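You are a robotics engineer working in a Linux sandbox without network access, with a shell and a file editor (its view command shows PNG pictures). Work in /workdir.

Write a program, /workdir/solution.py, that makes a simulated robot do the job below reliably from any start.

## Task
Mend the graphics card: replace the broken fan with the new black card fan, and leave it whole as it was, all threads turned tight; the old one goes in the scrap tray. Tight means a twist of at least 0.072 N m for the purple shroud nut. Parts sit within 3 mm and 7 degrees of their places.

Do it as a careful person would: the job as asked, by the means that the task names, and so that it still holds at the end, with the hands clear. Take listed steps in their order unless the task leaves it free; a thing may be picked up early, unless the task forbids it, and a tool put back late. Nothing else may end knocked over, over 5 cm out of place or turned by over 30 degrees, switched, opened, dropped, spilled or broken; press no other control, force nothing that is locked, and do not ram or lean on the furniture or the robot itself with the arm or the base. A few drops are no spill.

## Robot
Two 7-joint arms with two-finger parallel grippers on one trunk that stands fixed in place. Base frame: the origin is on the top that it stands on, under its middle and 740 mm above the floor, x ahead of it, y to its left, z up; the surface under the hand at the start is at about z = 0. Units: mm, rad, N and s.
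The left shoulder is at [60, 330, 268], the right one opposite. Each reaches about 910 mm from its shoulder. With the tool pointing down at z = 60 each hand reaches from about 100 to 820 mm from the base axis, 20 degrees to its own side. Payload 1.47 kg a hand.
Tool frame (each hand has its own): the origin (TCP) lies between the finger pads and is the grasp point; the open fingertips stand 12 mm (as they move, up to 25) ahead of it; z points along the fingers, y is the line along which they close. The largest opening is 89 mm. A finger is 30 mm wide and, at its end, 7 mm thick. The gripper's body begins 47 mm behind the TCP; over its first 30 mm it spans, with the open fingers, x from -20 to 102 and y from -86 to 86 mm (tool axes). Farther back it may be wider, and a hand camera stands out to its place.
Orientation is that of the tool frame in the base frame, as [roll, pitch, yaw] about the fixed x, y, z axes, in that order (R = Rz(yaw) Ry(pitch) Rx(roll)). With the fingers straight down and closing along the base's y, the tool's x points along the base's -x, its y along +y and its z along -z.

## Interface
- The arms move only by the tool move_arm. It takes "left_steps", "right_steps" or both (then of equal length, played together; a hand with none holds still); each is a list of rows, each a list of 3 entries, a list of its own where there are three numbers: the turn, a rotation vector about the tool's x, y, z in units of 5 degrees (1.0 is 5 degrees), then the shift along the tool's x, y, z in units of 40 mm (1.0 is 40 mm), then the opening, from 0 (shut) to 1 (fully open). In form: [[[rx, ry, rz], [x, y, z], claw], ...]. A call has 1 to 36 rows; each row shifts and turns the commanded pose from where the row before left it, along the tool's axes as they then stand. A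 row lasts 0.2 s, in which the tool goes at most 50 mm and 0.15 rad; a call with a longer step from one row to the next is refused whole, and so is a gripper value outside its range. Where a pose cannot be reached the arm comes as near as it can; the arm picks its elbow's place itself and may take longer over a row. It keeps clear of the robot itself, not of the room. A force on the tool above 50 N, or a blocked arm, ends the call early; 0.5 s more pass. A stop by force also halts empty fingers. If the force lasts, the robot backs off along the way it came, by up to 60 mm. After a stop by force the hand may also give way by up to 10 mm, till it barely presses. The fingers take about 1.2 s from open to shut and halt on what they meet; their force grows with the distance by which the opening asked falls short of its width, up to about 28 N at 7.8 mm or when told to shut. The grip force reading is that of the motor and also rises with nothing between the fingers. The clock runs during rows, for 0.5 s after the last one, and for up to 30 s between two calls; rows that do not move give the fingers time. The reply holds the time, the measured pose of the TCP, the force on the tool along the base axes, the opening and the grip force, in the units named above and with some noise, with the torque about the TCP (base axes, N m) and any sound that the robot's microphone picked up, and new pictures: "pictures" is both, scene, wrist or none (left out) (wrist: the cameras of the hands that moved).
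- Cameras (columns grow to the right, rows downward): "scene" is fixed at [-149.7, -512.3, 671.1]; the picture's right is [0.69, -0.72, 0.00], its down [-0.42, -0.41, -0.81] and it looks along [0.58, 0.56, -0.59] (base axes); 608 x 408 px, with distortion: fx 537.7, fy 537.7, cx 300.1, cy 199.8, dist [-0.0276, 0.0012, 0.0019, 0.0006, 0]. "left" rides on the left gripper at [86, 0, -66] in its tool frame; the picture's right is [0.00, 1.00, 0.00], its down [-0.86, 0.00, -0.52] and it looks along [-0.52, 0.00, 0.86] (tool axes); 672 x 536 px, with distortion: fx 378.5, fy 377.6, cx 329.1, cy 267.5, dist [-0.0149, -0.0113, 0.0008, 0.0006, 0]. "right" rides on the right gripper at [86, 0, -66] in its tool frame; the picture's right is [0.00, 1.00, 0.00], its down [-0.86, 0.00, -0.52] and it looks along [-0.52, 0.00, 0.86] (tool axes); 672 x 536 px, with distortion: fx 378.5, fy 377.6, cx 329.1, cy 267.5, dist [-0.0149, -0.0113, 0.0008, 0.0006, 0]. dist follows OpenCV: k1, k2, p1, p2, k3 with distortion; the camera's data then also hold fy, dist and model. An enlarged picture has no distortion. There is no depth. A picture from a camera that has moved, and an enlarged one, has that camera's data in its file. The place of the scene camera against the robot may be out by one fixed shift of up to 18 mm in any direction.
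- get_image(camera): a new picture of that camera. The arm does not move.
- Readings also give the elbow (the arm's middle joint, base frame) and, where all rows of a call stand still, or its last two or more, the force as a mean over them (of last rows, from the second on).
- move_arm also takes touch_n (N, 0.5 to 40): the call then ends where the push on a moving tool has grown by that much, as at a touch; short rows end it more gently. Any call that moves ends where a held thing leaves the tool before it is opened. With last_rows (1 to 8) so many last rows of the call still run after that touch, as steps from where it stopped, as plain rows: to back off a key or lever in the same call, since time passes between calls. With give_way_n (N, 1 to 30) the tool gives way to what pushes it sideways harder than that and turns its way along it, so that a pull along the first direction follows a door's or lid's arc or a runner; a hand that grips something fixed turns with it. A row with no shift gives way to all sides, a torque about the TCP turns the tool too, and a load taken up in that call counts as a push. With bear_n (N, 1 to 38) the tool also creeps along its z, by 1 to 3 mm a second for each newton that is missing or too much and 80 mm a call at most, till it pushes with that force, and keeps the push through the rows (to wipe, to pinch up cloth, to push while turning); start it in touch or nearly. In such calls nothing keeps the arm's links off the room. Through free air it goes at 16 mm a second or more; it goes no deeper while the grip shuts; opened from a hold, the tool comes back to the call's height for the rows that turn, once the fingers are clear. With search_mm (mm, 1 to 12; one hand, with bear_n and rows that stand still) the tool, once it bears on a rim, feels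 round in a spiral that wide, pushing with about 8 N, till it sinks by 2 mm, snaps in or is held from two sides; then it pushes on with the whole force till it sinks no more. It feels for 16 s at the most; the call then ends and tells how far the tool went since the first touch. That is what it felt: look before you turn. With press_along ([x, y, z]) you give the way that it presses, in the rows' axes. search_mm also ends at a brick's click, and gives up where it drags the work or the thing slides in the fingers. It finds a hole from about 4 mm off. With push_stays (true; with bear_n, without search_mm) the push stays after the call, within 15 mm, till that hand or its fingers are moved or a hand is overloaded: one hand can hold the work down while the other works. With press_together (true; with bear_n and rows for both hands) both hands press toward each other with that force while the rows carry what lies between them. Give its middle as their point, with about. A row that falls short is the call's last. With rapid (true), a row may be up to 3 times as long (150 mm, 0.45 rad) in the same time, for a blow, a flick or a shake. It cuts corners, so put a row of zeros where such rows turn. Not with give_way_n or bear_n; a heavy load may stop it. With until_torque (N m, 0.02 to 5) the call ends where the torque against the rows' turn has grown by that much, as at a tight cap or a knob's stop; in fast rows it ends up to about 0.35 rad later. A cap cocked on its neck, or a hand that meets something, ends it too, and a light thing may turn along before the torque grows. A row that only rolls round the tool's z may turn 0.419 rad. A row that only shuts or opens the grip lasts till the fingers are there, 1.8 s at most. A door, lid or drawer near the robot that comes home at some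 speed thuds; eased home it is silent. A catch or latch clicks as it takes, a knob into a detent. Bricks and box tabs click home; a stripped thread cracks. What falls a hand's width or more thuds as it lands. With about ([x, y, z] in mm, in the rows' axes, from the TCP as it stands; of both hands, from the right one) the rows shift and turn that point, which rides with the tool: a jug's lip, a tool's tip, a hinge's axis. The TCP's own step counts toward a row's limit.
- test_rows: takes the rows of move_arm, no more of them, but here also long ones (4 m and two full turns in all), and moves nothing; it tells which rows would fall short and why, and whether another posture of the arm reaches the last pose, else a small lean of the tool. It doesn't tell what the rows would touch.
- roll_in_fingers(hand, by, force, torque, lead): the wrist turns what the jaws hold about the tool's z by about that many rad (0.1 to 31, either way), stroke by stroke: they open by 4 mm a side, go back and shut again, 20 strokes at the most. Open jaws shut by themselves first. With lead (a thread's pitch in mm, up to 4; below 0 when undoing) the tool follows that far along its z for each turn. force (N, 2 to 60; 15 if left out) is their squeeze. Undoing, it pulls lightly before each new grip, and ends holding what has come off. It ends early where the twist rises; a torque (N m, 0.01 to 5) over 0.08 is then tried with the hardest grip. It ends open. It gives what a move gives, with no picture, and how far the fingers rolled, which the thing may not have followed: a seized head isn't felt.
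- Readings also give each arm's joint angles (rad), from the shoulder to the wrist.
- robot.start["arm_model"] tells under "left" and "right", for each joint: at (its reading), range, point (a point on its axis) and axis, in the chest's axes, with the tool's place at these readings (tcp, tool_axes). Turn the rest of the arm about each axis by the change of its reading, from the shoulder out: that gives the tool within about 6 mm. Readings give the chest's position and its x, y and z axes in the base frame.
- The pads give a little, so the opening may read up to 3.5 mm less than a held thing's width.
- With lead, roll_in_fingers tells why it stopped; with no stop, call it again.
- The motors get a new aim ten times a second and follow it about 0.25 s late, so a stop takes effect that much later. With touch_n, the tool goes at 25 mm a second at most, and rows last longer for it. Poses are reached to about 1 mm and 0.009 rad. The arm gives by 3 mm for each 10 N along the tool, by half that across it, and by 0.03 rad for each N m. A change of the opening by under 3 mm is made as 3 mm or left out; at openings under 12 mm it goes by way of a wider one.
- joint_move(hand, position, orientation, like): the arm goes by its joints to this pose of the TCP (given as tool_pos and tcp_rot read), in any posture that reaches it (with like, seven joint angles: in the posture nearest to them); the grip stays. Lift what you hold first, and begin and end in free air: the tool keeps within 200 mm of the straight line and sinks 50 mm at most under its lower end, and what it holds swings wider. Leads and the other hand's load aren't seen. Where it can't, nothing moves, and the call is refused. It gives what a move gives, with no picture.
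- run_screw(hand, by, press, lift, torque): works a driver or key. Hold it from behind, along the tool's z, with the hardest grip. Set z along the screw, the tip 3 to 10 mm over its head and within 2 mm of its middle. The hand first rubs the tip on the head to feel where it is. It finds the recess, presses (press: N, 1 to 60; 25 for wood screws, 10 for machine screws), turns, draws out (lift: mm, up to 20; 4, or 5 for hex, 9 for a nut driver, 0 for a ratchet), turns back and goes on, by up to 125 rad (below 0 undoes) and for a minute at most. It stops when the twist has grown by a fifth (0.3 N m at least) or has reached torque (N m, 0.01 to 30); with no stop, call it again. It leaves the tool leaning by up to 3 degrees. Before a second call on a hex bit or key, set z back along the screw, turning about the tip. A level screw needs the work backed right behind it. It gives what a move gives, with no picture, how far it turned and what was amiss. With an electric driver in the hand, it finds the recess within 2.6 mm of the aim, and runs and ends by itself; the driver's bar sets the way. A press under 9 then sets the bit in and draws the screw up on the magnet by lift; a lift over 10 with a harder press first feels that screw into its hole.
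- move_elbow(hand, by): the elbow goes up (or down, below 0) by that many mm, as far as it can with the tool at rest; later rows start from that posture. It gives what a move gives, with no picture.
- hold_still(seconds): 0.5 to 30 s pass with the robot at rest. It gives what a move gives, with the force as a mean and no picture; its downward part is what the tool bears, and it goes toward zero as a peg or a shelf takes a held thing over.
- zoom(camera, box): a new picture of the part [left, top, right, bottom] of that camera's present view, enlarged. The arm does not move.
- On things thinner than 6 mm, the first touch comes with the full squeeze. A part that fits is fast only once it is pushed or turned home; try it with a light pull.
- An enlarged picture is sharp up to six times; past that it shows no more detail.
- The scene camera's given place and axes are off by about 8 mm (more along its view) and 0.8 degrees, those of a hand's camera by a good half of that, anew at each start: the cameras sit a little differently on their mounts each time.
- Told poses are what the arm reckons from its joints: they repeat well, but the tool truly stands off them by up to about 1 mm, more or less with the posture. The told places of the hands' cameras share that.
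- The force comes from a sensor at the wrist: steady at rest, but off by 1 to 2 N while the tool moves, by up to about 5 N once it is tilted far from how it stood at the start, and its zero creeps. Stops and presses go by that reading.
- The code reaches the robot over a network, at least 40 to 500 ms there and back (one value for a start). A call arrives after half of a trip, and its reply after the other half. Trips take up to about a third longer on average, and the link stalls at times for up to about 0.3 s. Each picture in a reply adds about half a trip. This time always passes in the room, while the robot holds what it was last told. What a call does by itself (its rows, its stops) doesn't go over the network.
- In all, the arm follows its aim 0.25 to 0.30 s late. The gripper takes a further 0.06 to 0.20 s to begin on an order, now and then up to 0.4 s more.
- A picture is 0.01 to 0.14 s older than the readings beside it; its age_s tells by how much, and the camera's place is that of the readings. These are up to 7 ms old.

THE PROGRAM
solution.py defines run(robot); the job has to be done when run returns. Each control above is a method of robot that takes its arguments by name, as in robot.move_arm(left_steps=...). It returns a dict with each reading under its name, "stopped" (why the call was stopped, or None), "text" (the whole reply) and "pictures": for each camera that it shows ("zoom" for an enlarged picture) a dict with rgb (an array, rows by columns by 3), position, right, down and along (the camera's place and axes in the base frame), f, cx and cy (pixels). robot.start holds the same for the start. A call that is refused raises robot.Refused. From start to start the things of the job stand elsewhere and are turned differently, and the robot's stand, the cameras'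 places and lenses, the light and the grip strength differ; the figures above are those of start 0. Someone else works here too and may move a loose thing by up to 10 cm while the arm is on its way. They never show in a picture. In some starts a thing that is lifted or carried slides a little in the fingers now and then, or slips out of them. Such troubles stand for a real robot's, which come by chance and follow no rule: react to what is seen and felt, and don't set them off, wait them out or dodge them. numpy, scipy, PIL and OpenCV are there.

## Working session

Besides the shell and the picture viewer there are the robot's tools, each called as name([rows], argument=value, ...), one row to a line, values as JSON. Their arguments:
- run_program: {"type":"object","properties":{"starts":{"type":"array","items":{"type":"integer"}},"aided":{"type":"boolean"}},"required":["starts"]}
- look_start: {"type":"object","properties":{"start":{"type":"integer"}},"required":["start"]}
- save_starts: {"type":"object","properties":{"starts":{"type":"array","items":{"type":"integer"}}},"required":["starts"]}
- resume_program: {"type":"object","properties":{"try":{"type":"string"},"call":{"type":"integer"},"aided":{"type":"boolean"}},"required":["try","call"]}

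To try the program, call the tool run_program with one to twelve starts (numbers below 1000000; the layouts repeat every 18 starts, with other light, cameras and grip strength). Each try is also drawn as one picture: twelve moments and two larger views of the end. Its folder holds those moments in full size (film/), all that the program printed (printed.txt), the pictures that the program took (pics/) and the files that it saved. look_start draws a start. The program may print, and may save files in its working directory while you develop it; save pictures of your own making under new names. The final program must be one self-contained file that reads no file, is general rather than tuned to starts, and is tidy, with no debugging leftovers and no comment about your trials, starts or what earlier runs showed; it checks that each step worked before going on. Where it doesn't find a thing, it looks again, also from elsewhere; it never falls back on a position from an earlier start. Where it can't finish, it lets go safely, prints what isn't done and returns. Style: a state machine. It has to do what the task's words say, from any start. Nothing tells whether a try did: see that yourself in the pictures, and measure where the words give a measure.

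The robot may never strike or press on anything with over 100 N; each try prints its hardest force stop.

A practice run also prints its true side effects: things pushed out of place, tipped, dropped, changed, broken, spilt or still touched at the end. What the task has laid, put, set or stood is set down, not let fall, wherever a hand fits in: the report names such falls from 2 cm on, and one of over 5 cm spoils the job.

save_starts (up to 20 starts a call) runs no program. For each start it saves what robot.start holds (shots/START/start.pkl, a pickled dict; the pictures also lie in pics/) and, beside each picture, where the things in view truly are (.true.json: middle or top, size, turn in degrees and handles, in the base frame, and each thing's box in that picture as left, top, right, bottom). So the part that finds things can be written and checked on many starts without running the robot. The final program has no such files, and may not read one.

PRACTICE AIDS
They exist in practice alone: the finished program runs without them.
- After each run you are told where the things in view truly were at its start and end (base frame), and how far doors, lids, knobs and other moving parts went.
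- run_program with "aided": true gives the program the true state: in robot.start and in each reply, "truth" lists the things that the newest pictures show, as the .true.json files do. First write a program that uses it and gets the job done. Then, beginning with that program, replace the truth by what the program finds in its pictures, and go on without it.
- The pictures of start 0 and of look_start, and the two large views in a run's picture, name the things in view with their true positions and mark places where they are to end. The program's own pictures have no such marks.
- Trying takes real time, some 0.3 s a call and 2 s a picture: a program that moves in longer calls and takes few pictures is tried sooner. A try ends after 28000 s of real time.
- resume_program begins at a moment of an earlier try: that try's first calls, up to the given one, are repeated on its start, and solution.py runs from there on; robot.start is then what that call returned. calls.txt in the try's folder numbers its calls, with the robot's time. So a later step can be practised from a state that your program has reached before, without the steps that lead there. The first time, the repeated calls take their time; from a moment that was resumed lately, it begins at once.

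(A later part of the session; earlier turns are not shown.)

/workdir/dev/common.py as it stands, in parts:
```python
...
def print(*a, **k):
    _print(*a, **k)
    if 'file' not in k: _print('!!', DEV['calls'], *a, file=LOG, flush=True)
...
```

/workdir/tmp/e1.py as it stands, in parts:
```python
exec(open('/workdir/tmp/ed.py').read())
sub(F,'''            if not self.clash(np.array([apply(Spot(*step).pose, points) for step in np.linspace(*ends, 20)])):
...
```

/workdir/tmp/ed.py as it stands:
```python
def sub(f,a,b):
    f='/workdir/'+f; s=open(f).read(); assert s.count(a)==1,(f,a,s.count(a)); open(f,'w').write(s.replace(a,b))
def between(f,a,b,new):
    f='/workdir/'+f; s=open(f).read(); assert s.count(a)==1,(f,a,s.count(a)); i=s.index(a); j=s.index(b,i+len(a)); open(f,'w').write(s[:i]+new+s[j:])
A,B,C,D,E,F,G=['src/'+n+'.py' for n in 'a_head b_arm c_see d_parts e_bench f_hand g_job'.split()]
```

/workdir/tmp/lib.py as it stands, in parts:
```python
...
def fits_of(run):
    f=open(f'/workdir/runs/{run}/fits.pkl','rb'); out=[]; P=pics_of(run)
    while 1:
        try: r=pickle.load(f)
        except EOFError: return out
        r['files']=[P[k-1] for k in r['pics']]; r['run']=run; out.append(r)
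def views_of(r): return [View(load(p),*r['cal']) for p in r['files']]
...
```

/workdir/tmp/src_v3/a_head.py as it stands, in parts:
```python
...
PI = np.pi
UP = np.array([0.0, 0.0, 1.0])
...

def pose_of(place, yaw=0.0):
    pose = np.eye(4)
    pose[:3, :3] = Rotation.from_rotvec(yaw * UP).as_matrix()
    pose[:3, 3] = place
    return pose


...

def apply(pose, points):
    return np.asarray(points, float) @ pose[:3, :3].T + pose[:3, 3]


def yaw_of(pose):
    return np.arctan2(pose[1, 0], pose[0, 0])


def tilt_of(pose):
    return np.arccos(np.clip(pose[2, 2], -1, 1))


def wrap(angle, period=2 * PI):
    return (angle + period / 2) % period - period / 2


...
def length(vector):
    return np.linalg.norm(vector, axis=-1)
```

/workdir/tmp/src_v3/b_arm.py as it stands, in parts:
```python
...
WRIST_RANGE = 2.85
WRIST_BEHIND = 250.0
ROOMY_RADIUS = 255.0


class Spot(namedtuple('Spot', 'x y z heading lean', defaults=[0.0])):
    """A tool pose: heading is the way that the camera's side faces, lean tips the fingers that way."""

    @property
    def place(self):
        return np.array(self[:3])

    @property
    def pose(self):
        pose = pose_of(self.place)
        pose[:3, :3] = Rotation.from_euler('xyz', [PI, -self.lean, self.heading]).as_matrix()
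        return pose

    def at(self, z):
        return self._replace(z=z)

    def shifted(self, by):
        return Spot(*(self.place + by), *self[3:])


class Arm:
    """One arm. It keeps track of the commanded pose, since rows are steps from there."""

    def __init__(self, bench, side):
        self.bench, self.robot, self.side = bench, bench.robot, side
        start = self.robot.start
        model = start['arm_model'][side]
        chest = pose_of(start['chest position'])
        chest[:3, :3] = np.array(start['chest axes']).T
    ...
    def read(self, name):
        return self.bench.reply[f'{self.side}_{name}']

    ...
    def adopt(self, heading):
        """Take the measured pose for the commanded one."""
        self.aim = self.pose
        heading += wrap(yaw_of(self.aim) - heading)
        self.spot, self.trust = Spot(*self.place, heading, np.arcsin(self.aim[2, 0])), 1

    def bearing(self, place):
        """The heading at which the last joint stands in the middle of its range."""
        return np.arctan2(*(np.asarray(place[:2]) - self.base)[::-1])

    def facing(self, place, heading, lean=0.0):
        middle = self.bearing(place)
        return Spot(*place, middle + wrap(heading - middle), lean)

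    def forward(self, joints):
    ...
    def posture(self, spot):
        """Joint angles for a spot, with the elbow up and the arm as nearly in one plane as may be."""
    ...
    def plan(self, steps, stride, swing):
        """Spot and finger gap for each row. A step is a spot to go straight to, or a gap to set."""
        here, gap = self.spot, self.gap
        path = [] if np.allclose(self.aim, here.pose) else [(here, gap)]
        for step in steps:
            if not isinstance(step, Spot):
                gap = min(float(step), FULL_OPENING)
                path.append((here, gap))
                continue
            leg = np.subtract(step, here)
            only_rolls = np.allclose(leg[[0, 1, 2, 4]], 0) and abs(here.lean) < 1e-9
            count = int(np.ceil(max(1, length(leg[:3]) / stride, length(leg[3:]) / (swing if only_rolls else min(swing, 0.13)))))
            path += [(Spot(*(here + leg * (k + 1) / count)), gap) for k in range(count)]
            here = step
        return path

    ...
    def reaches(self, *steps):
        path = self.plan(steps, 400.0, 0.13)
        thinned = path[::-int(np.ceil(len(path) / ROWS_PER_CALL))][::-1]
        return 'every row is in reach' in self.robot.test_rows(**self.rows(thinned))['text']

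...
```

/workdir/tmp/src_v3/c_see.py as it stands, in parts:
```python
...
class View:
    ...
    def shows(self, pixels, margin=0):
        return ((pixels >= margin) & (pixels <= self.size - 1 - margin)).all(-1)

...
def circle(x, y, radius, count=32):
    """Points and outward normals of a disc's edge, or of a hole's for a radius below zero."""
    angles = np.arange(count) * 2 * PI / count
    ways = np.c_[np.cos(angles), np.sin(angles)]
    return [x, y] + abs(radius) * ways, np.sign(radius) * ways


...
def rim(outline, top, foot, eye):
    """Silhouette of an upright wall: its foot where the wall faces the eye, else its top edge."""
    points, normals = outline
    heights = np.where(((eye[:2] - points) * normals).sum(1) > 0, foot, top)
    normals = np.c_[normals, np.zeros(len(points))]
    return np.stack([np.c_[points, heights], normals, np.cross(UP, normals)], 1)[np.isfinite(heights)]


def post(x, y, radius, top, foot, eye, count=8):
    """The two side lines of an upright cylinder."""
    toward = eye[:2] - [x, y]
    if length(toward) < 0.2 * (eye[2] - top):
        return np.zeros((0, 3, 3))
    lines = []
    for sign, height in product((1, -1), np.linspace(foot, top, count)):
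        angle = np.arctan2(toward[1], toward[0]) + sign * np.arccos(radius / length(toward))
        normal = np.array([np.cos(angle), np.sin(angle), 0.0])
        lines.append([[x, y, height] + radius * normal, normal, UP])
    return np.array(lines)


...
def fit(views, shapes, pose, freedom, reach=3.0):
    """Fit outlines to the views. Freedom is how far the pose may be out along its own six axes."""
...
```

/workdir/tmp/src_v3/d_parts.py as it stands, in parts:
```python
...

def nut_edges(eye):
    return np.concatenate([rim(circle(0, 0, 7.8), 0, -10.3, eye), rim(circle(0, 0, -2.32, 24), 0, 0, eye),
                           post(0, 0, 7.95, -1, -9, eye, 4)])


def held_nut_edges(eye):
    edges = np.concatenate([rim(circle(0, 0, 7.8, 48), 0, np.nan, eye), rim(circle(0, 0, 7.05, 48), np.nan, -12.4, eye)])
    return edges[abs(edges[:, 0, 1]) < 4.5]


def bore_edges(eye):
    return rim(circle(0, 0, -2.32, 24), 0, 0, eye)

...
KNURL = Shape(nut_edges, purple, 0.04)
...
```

View /workdir/tmp/a.png

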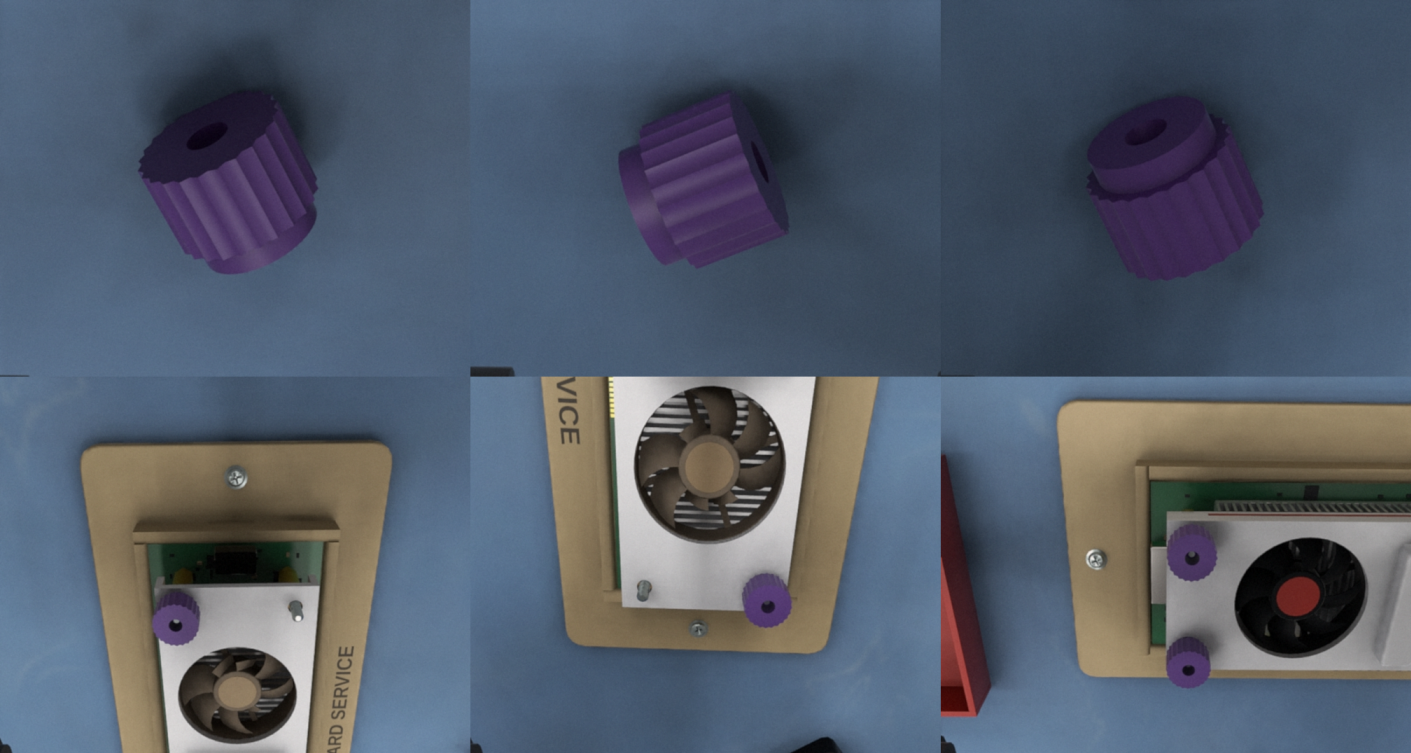

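```bash
cd /workdir && awk '$1>=297 && $1<=305' runs/028_start136/trace.txt | cut -c1-230; grep -n '^ *30[0-3]\b' runs/028_start136/calls.txt | cut -c1-300
cat > tmp/e2.py <<'E'
exec(open('/workdir/tmp/ed.py').read())
between(A,'def pose_of(','def apply(','''def rotation(vector):
    return cv2.Rodrigues(np.asarray(vector, float))[0]


def pose_of(place, yaw=0.0):
    pose = np.eye(4)
    pose[:3, :3], pose[:3, 3] = rotation(yaw * UP), place
    return pose


def nudged(pose, change):
    step = np.eye(4)
    step[:3, :3], step[:3, 3] = rotation(change[3:]), change[:3]
    return pose @ step


''')
between(B,'class Spot(','class Arm:','''class Spot(namedtuple('Spot', 'x y z heading tip_x tip_y', defaults=[0.0, 0.0])):
    """A tool pose: fingers down and the camera's side toward a heading, then tipped about the base's x and y axes."""

    @classmethod
    def of(cls, pose, heading):
        """The spot of a pose, with its heading within half a turn of the given one."""
        tip = np.cross(pose[:3, 2], UP) / np.sinc(1 - tilt_of(pose) / PI)
        return cls(*pose[:3, 3], heading + wrap(yaw_of(rotation(-tip) @ pose[:3, :3]) - heading), *tip[:2])

    @property
    def place(self):
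        return np.array(self[:3])

    @property
    def lean(self):
        return length(self[4:])

    @property
    def pose(self):
        pose = pose_of(self.place, self.heading)
        pose[:3, :3] = rotation([*self[4:], 0]) @ pose[:3, :3] * [1, -1, -1]
        return pose

    def at(self, z):
        return self._replace(z=z)

    def spun(self, turn):
        return self._replace(heading=self.heading + turn)

    def shifted(self, by):
        return Spot(*(self.place + by), *self[3:])


''')
sub(B,'ROOMY_RADIUS = 255.0\n','ROOMY_RADIUS = 255.0\nELBOW_ROOM = 165.0\n')
sub(B,'''        self.aim = self.pose
        heading += wrap(yaw_of(self.aim) - heading)
        self.spot, self.trust = Spot(*self.place, heading, np.arcsin(self.aim[2, 0])), 1
''','''        self.aim, self.spot, self.trust = self.pose, Spot.of(self.pose, heading), 1
''')
sub(B,'''        middle = self.bearing(place)
        return Spot(*place, middle + wrap(heading - middle), lean)
''','''        """The spot at a place with the fingers tipped toward a heading."""
        middle = self.bearing(place)
        return Spot(*place, middle + wrap(heading - middle), lean * np.sin(heading), -lean * np.cos(heading))

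    def spot_of(self, pose):
        return Spot.of(pose, self.bearing(pose[:3, 3]))

    def roll(self, spot):
        """How far the last joint stands from the middle of its range at a spot."""
        return abs(spot.heading - self.bearing(spot))
''')
sub(B,'''            only_rolls = np.allclose(leg[[0, 1, 2, 4]], 0) and abs(here.lean) < 1e-9
            count = int(np.ceil(max(1, length(leg[:3]) / stride, length(leg[3:]) / (swing if only_rolls else min(swing, 0.13)))))
''','''            most = swing if np.allclose(np.delete(leg, 3), 0) else min(swing, 0.13)
            count = int(np.ceil(max(1, length(leg[:3]) / stride, (abs(leg[3]) + length(leg[4:])) / most)))
''')
sub(B,'''        path = self.plan(steps, 400.0, 0.13)
''','''        """Whether the arm can take the steps, with its elbow not far out to the side at the end."""
        if self.roll(steps[-1]) > WRIST_RANGE or abs(self.forward(self.posture(steps[-1]))[1][3, 1] - self.base[1]) > ELBOW_ROOM:
            return False
        path = self.plan(steps, 400.0, 0.13)
''')
sub(C,'length(toward) < 0.2 * (eye[2] - top)','length(toward) < 0.2 * abs(eye[2] - top)')
between(D,'def nut_edges(','def held_nut_edges(','''def nut_edges(eye):
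    """The silhouette of the knurl and the collar from any side, and the mouth of the bore where it shows."""
    knurl, collar, step, foot = 7.8, 6.6, -10.2, -13.3
    edges = np.concatenate([*(rim(circle(0, 0, radius), z, z, eye) for radius, z in ((knurl, 0), (knurl, step), (collar, foot))),
                            post(0, 0, knurl + 0.1, -1, step + 1, eye, 5), post(0, 0, collar, step - 0.8, foot + 0.5, eye, 3)])
    rays = edges[:, :1] + np.linspace(-16, 16, 65)[:, None] * (edges[:, :1] - eye) / length(eye)
    radii = np.select([rays[..., 2] > -0.05, rays[..., 2] > step + 0.05, rays[..., 2] > foot + 0.05], [0, knurl, collar])
    mouth = rim(circle(0, 0, -2.32, 24), *[foot * (eye[2] < 0)] * 2, eye)
    return np.concatenate([edges[(length(rays[..., :2]) > radii - 0.05).all(1)], mouth[:24 * (abs(eye[2]) > 0.6 * length(eye))]])


''')
E
python tmp/e2.py
cat > tmp/v3.py <<'E'
exec(open('/workdir/tmp/lib.py').read())
import time
for s in (128,133,136,137,139,140,142,143):
    F=[r for r in fits_of(f'028_start{s}') if r['shapes']==['KNURL'] and r['support']>.55]
    o=[]
    for r in F[::3]:
        t=time.time(); f=fit(views_of(r),[KNURL],r['pose'],r['freedom'],r['reach'])
        o.append([r['support'],f.support,*(f.pose-r['found'])[:3,3]])
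    o=np.array(o); print(s,len(o),'old min %.2f new min %.2f'%(o[:,0].min(),o[:,1].min()),'mean',o.mean(0),'max',abs(o[:,2:]).max(0))
E
python tmp/v3.py
```

```text
297 move_arm 617.6 [329.8, -34.8, 93.6] [0.77, -0.007, 0.059, 2.48, 0.005, 0.667, -0.759] [94.0, -293.1, 561.1] 50.0 [0.2, -0.5, -0.9] [0.09, 0.02, 0.0]
298 move_arm 619.7 [329.4, -35.0, 64.0] [0.766, 0.07, 0.061, 2.499, -0.002, 0.572, -0.754] [110.1, -277.1, 556.9] 50.0 [0.1, -0.3, -0.6] [0.05, -0.02, 0.01]
299 move_arm 621.4 [330.0, -35.1, 58.3] [0.766, 0.087, 0.061, 2.499, -0.003, 0.557, -0.752] [114.0, -274.0, 554.9] 50.0 [-0.1, -0.6, -0.7] [0.0, 0.01, -0.01]
300 move_arm 638.7 [328.9, -35.9, 56.9] [0.752, 0.082, 0.08, 2.515, -0.042, 0.536, -0.714] [113.1, -275.1, 555.9] 50.0 [0.55, 0.21, 4.66] [0.09, -0.2, -0.27]
301 move_arm 639.8 [329.3, -36.2, 56.6] [0.744, 0.086, 0.082, 2.508, -0.009, 0.545, -0.744] [114.0, -274.0, 555.1] 50.0 [8.2, 3.1, 2.6] [-0.06, -0.29, -0.29]
302 move_arm 641.7 [329.3, -36.2, 56.6] [0.744, 0.086, 0.084, 2.508, -0.009, 0.545, -0.742] [113.8, -275.0, 554.8] 64.1 [0.17, -0.01, -0.38] [0.02, -0.03, 0.0]
303 move_arm 643.2 [325.8, -37.8, 100.3] [0.735, -0.031, 0.094, 2.48, 0.023, 0.702, -0.782] [89.0, -297.2, 561.9] 64.1 [-0.1, -0.1, -1.0] [0.02, -0.03, -0.01]
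304 move_arm 644.6 [325.8, -37.8, 100.2] [0.737, -0.033, 0.098, 2.487, 0.002, 0.693, -0.761] [87.9, -298.0, 563.0] 72.0 [0.0, -0.1, -0.5] [0.03, -0.02, 0.0]
305 move_arm 645.7 [325.8, -38.0, 105.7] [0.737, -0.047, 0.098, 2.482, 0.003, 0.709, -0.761] [85.2, -300.0, 563.0] 72.0 [-0.3, -0.1, -0.6] [0.02, -0.06, -0.01]
300:300 638.7 s move_arm
301:301 639.8 s move_arm
302:302 641.7 s move_arm
303:303 643.2 s move_arm
128 11 old min 0.98 new min 0.97 mean [ 0.99  0.99  0.   -0.    0.05] max [0.02 0.02 0.08]
133 11 old min 0.95 new min 0.93 mean [ 0.99  0.98 -0.   -0.01  0.07] max [0.02 0.03 0.11]
136 11 old min 0.97 new min 0.92 mean [ 0.99  0.98 -0.01 -0.    0.06] max [0.07 0.03 0.12]
137 11 old min 0.95 new min 0.96 mean [0.99 0.99 0.01 0.   0.06] max [0.03 0.02 0.12]
139 11 old min 0.95 new min 0.95 mean [ 0.98  0.98 -0.01  0.    0.06] max [0.03 0.02 0.08]
140 11 old min 0.95 new min 0.92 mean [ 0.98  0.98 -0.    0.    0.05] max [0.01 0.04 0.07]
142 14 old min 0.94 new min 0.93 mean [ 0.98  0.98 -0.   -0.    0.05] max [0.02 0.02 0.09]
143 11 old min 0.95 new min 0.96 mean [ 0.99  0.98 -0.01 -0.    0.06] max [0.02 0.03 0.08]
```

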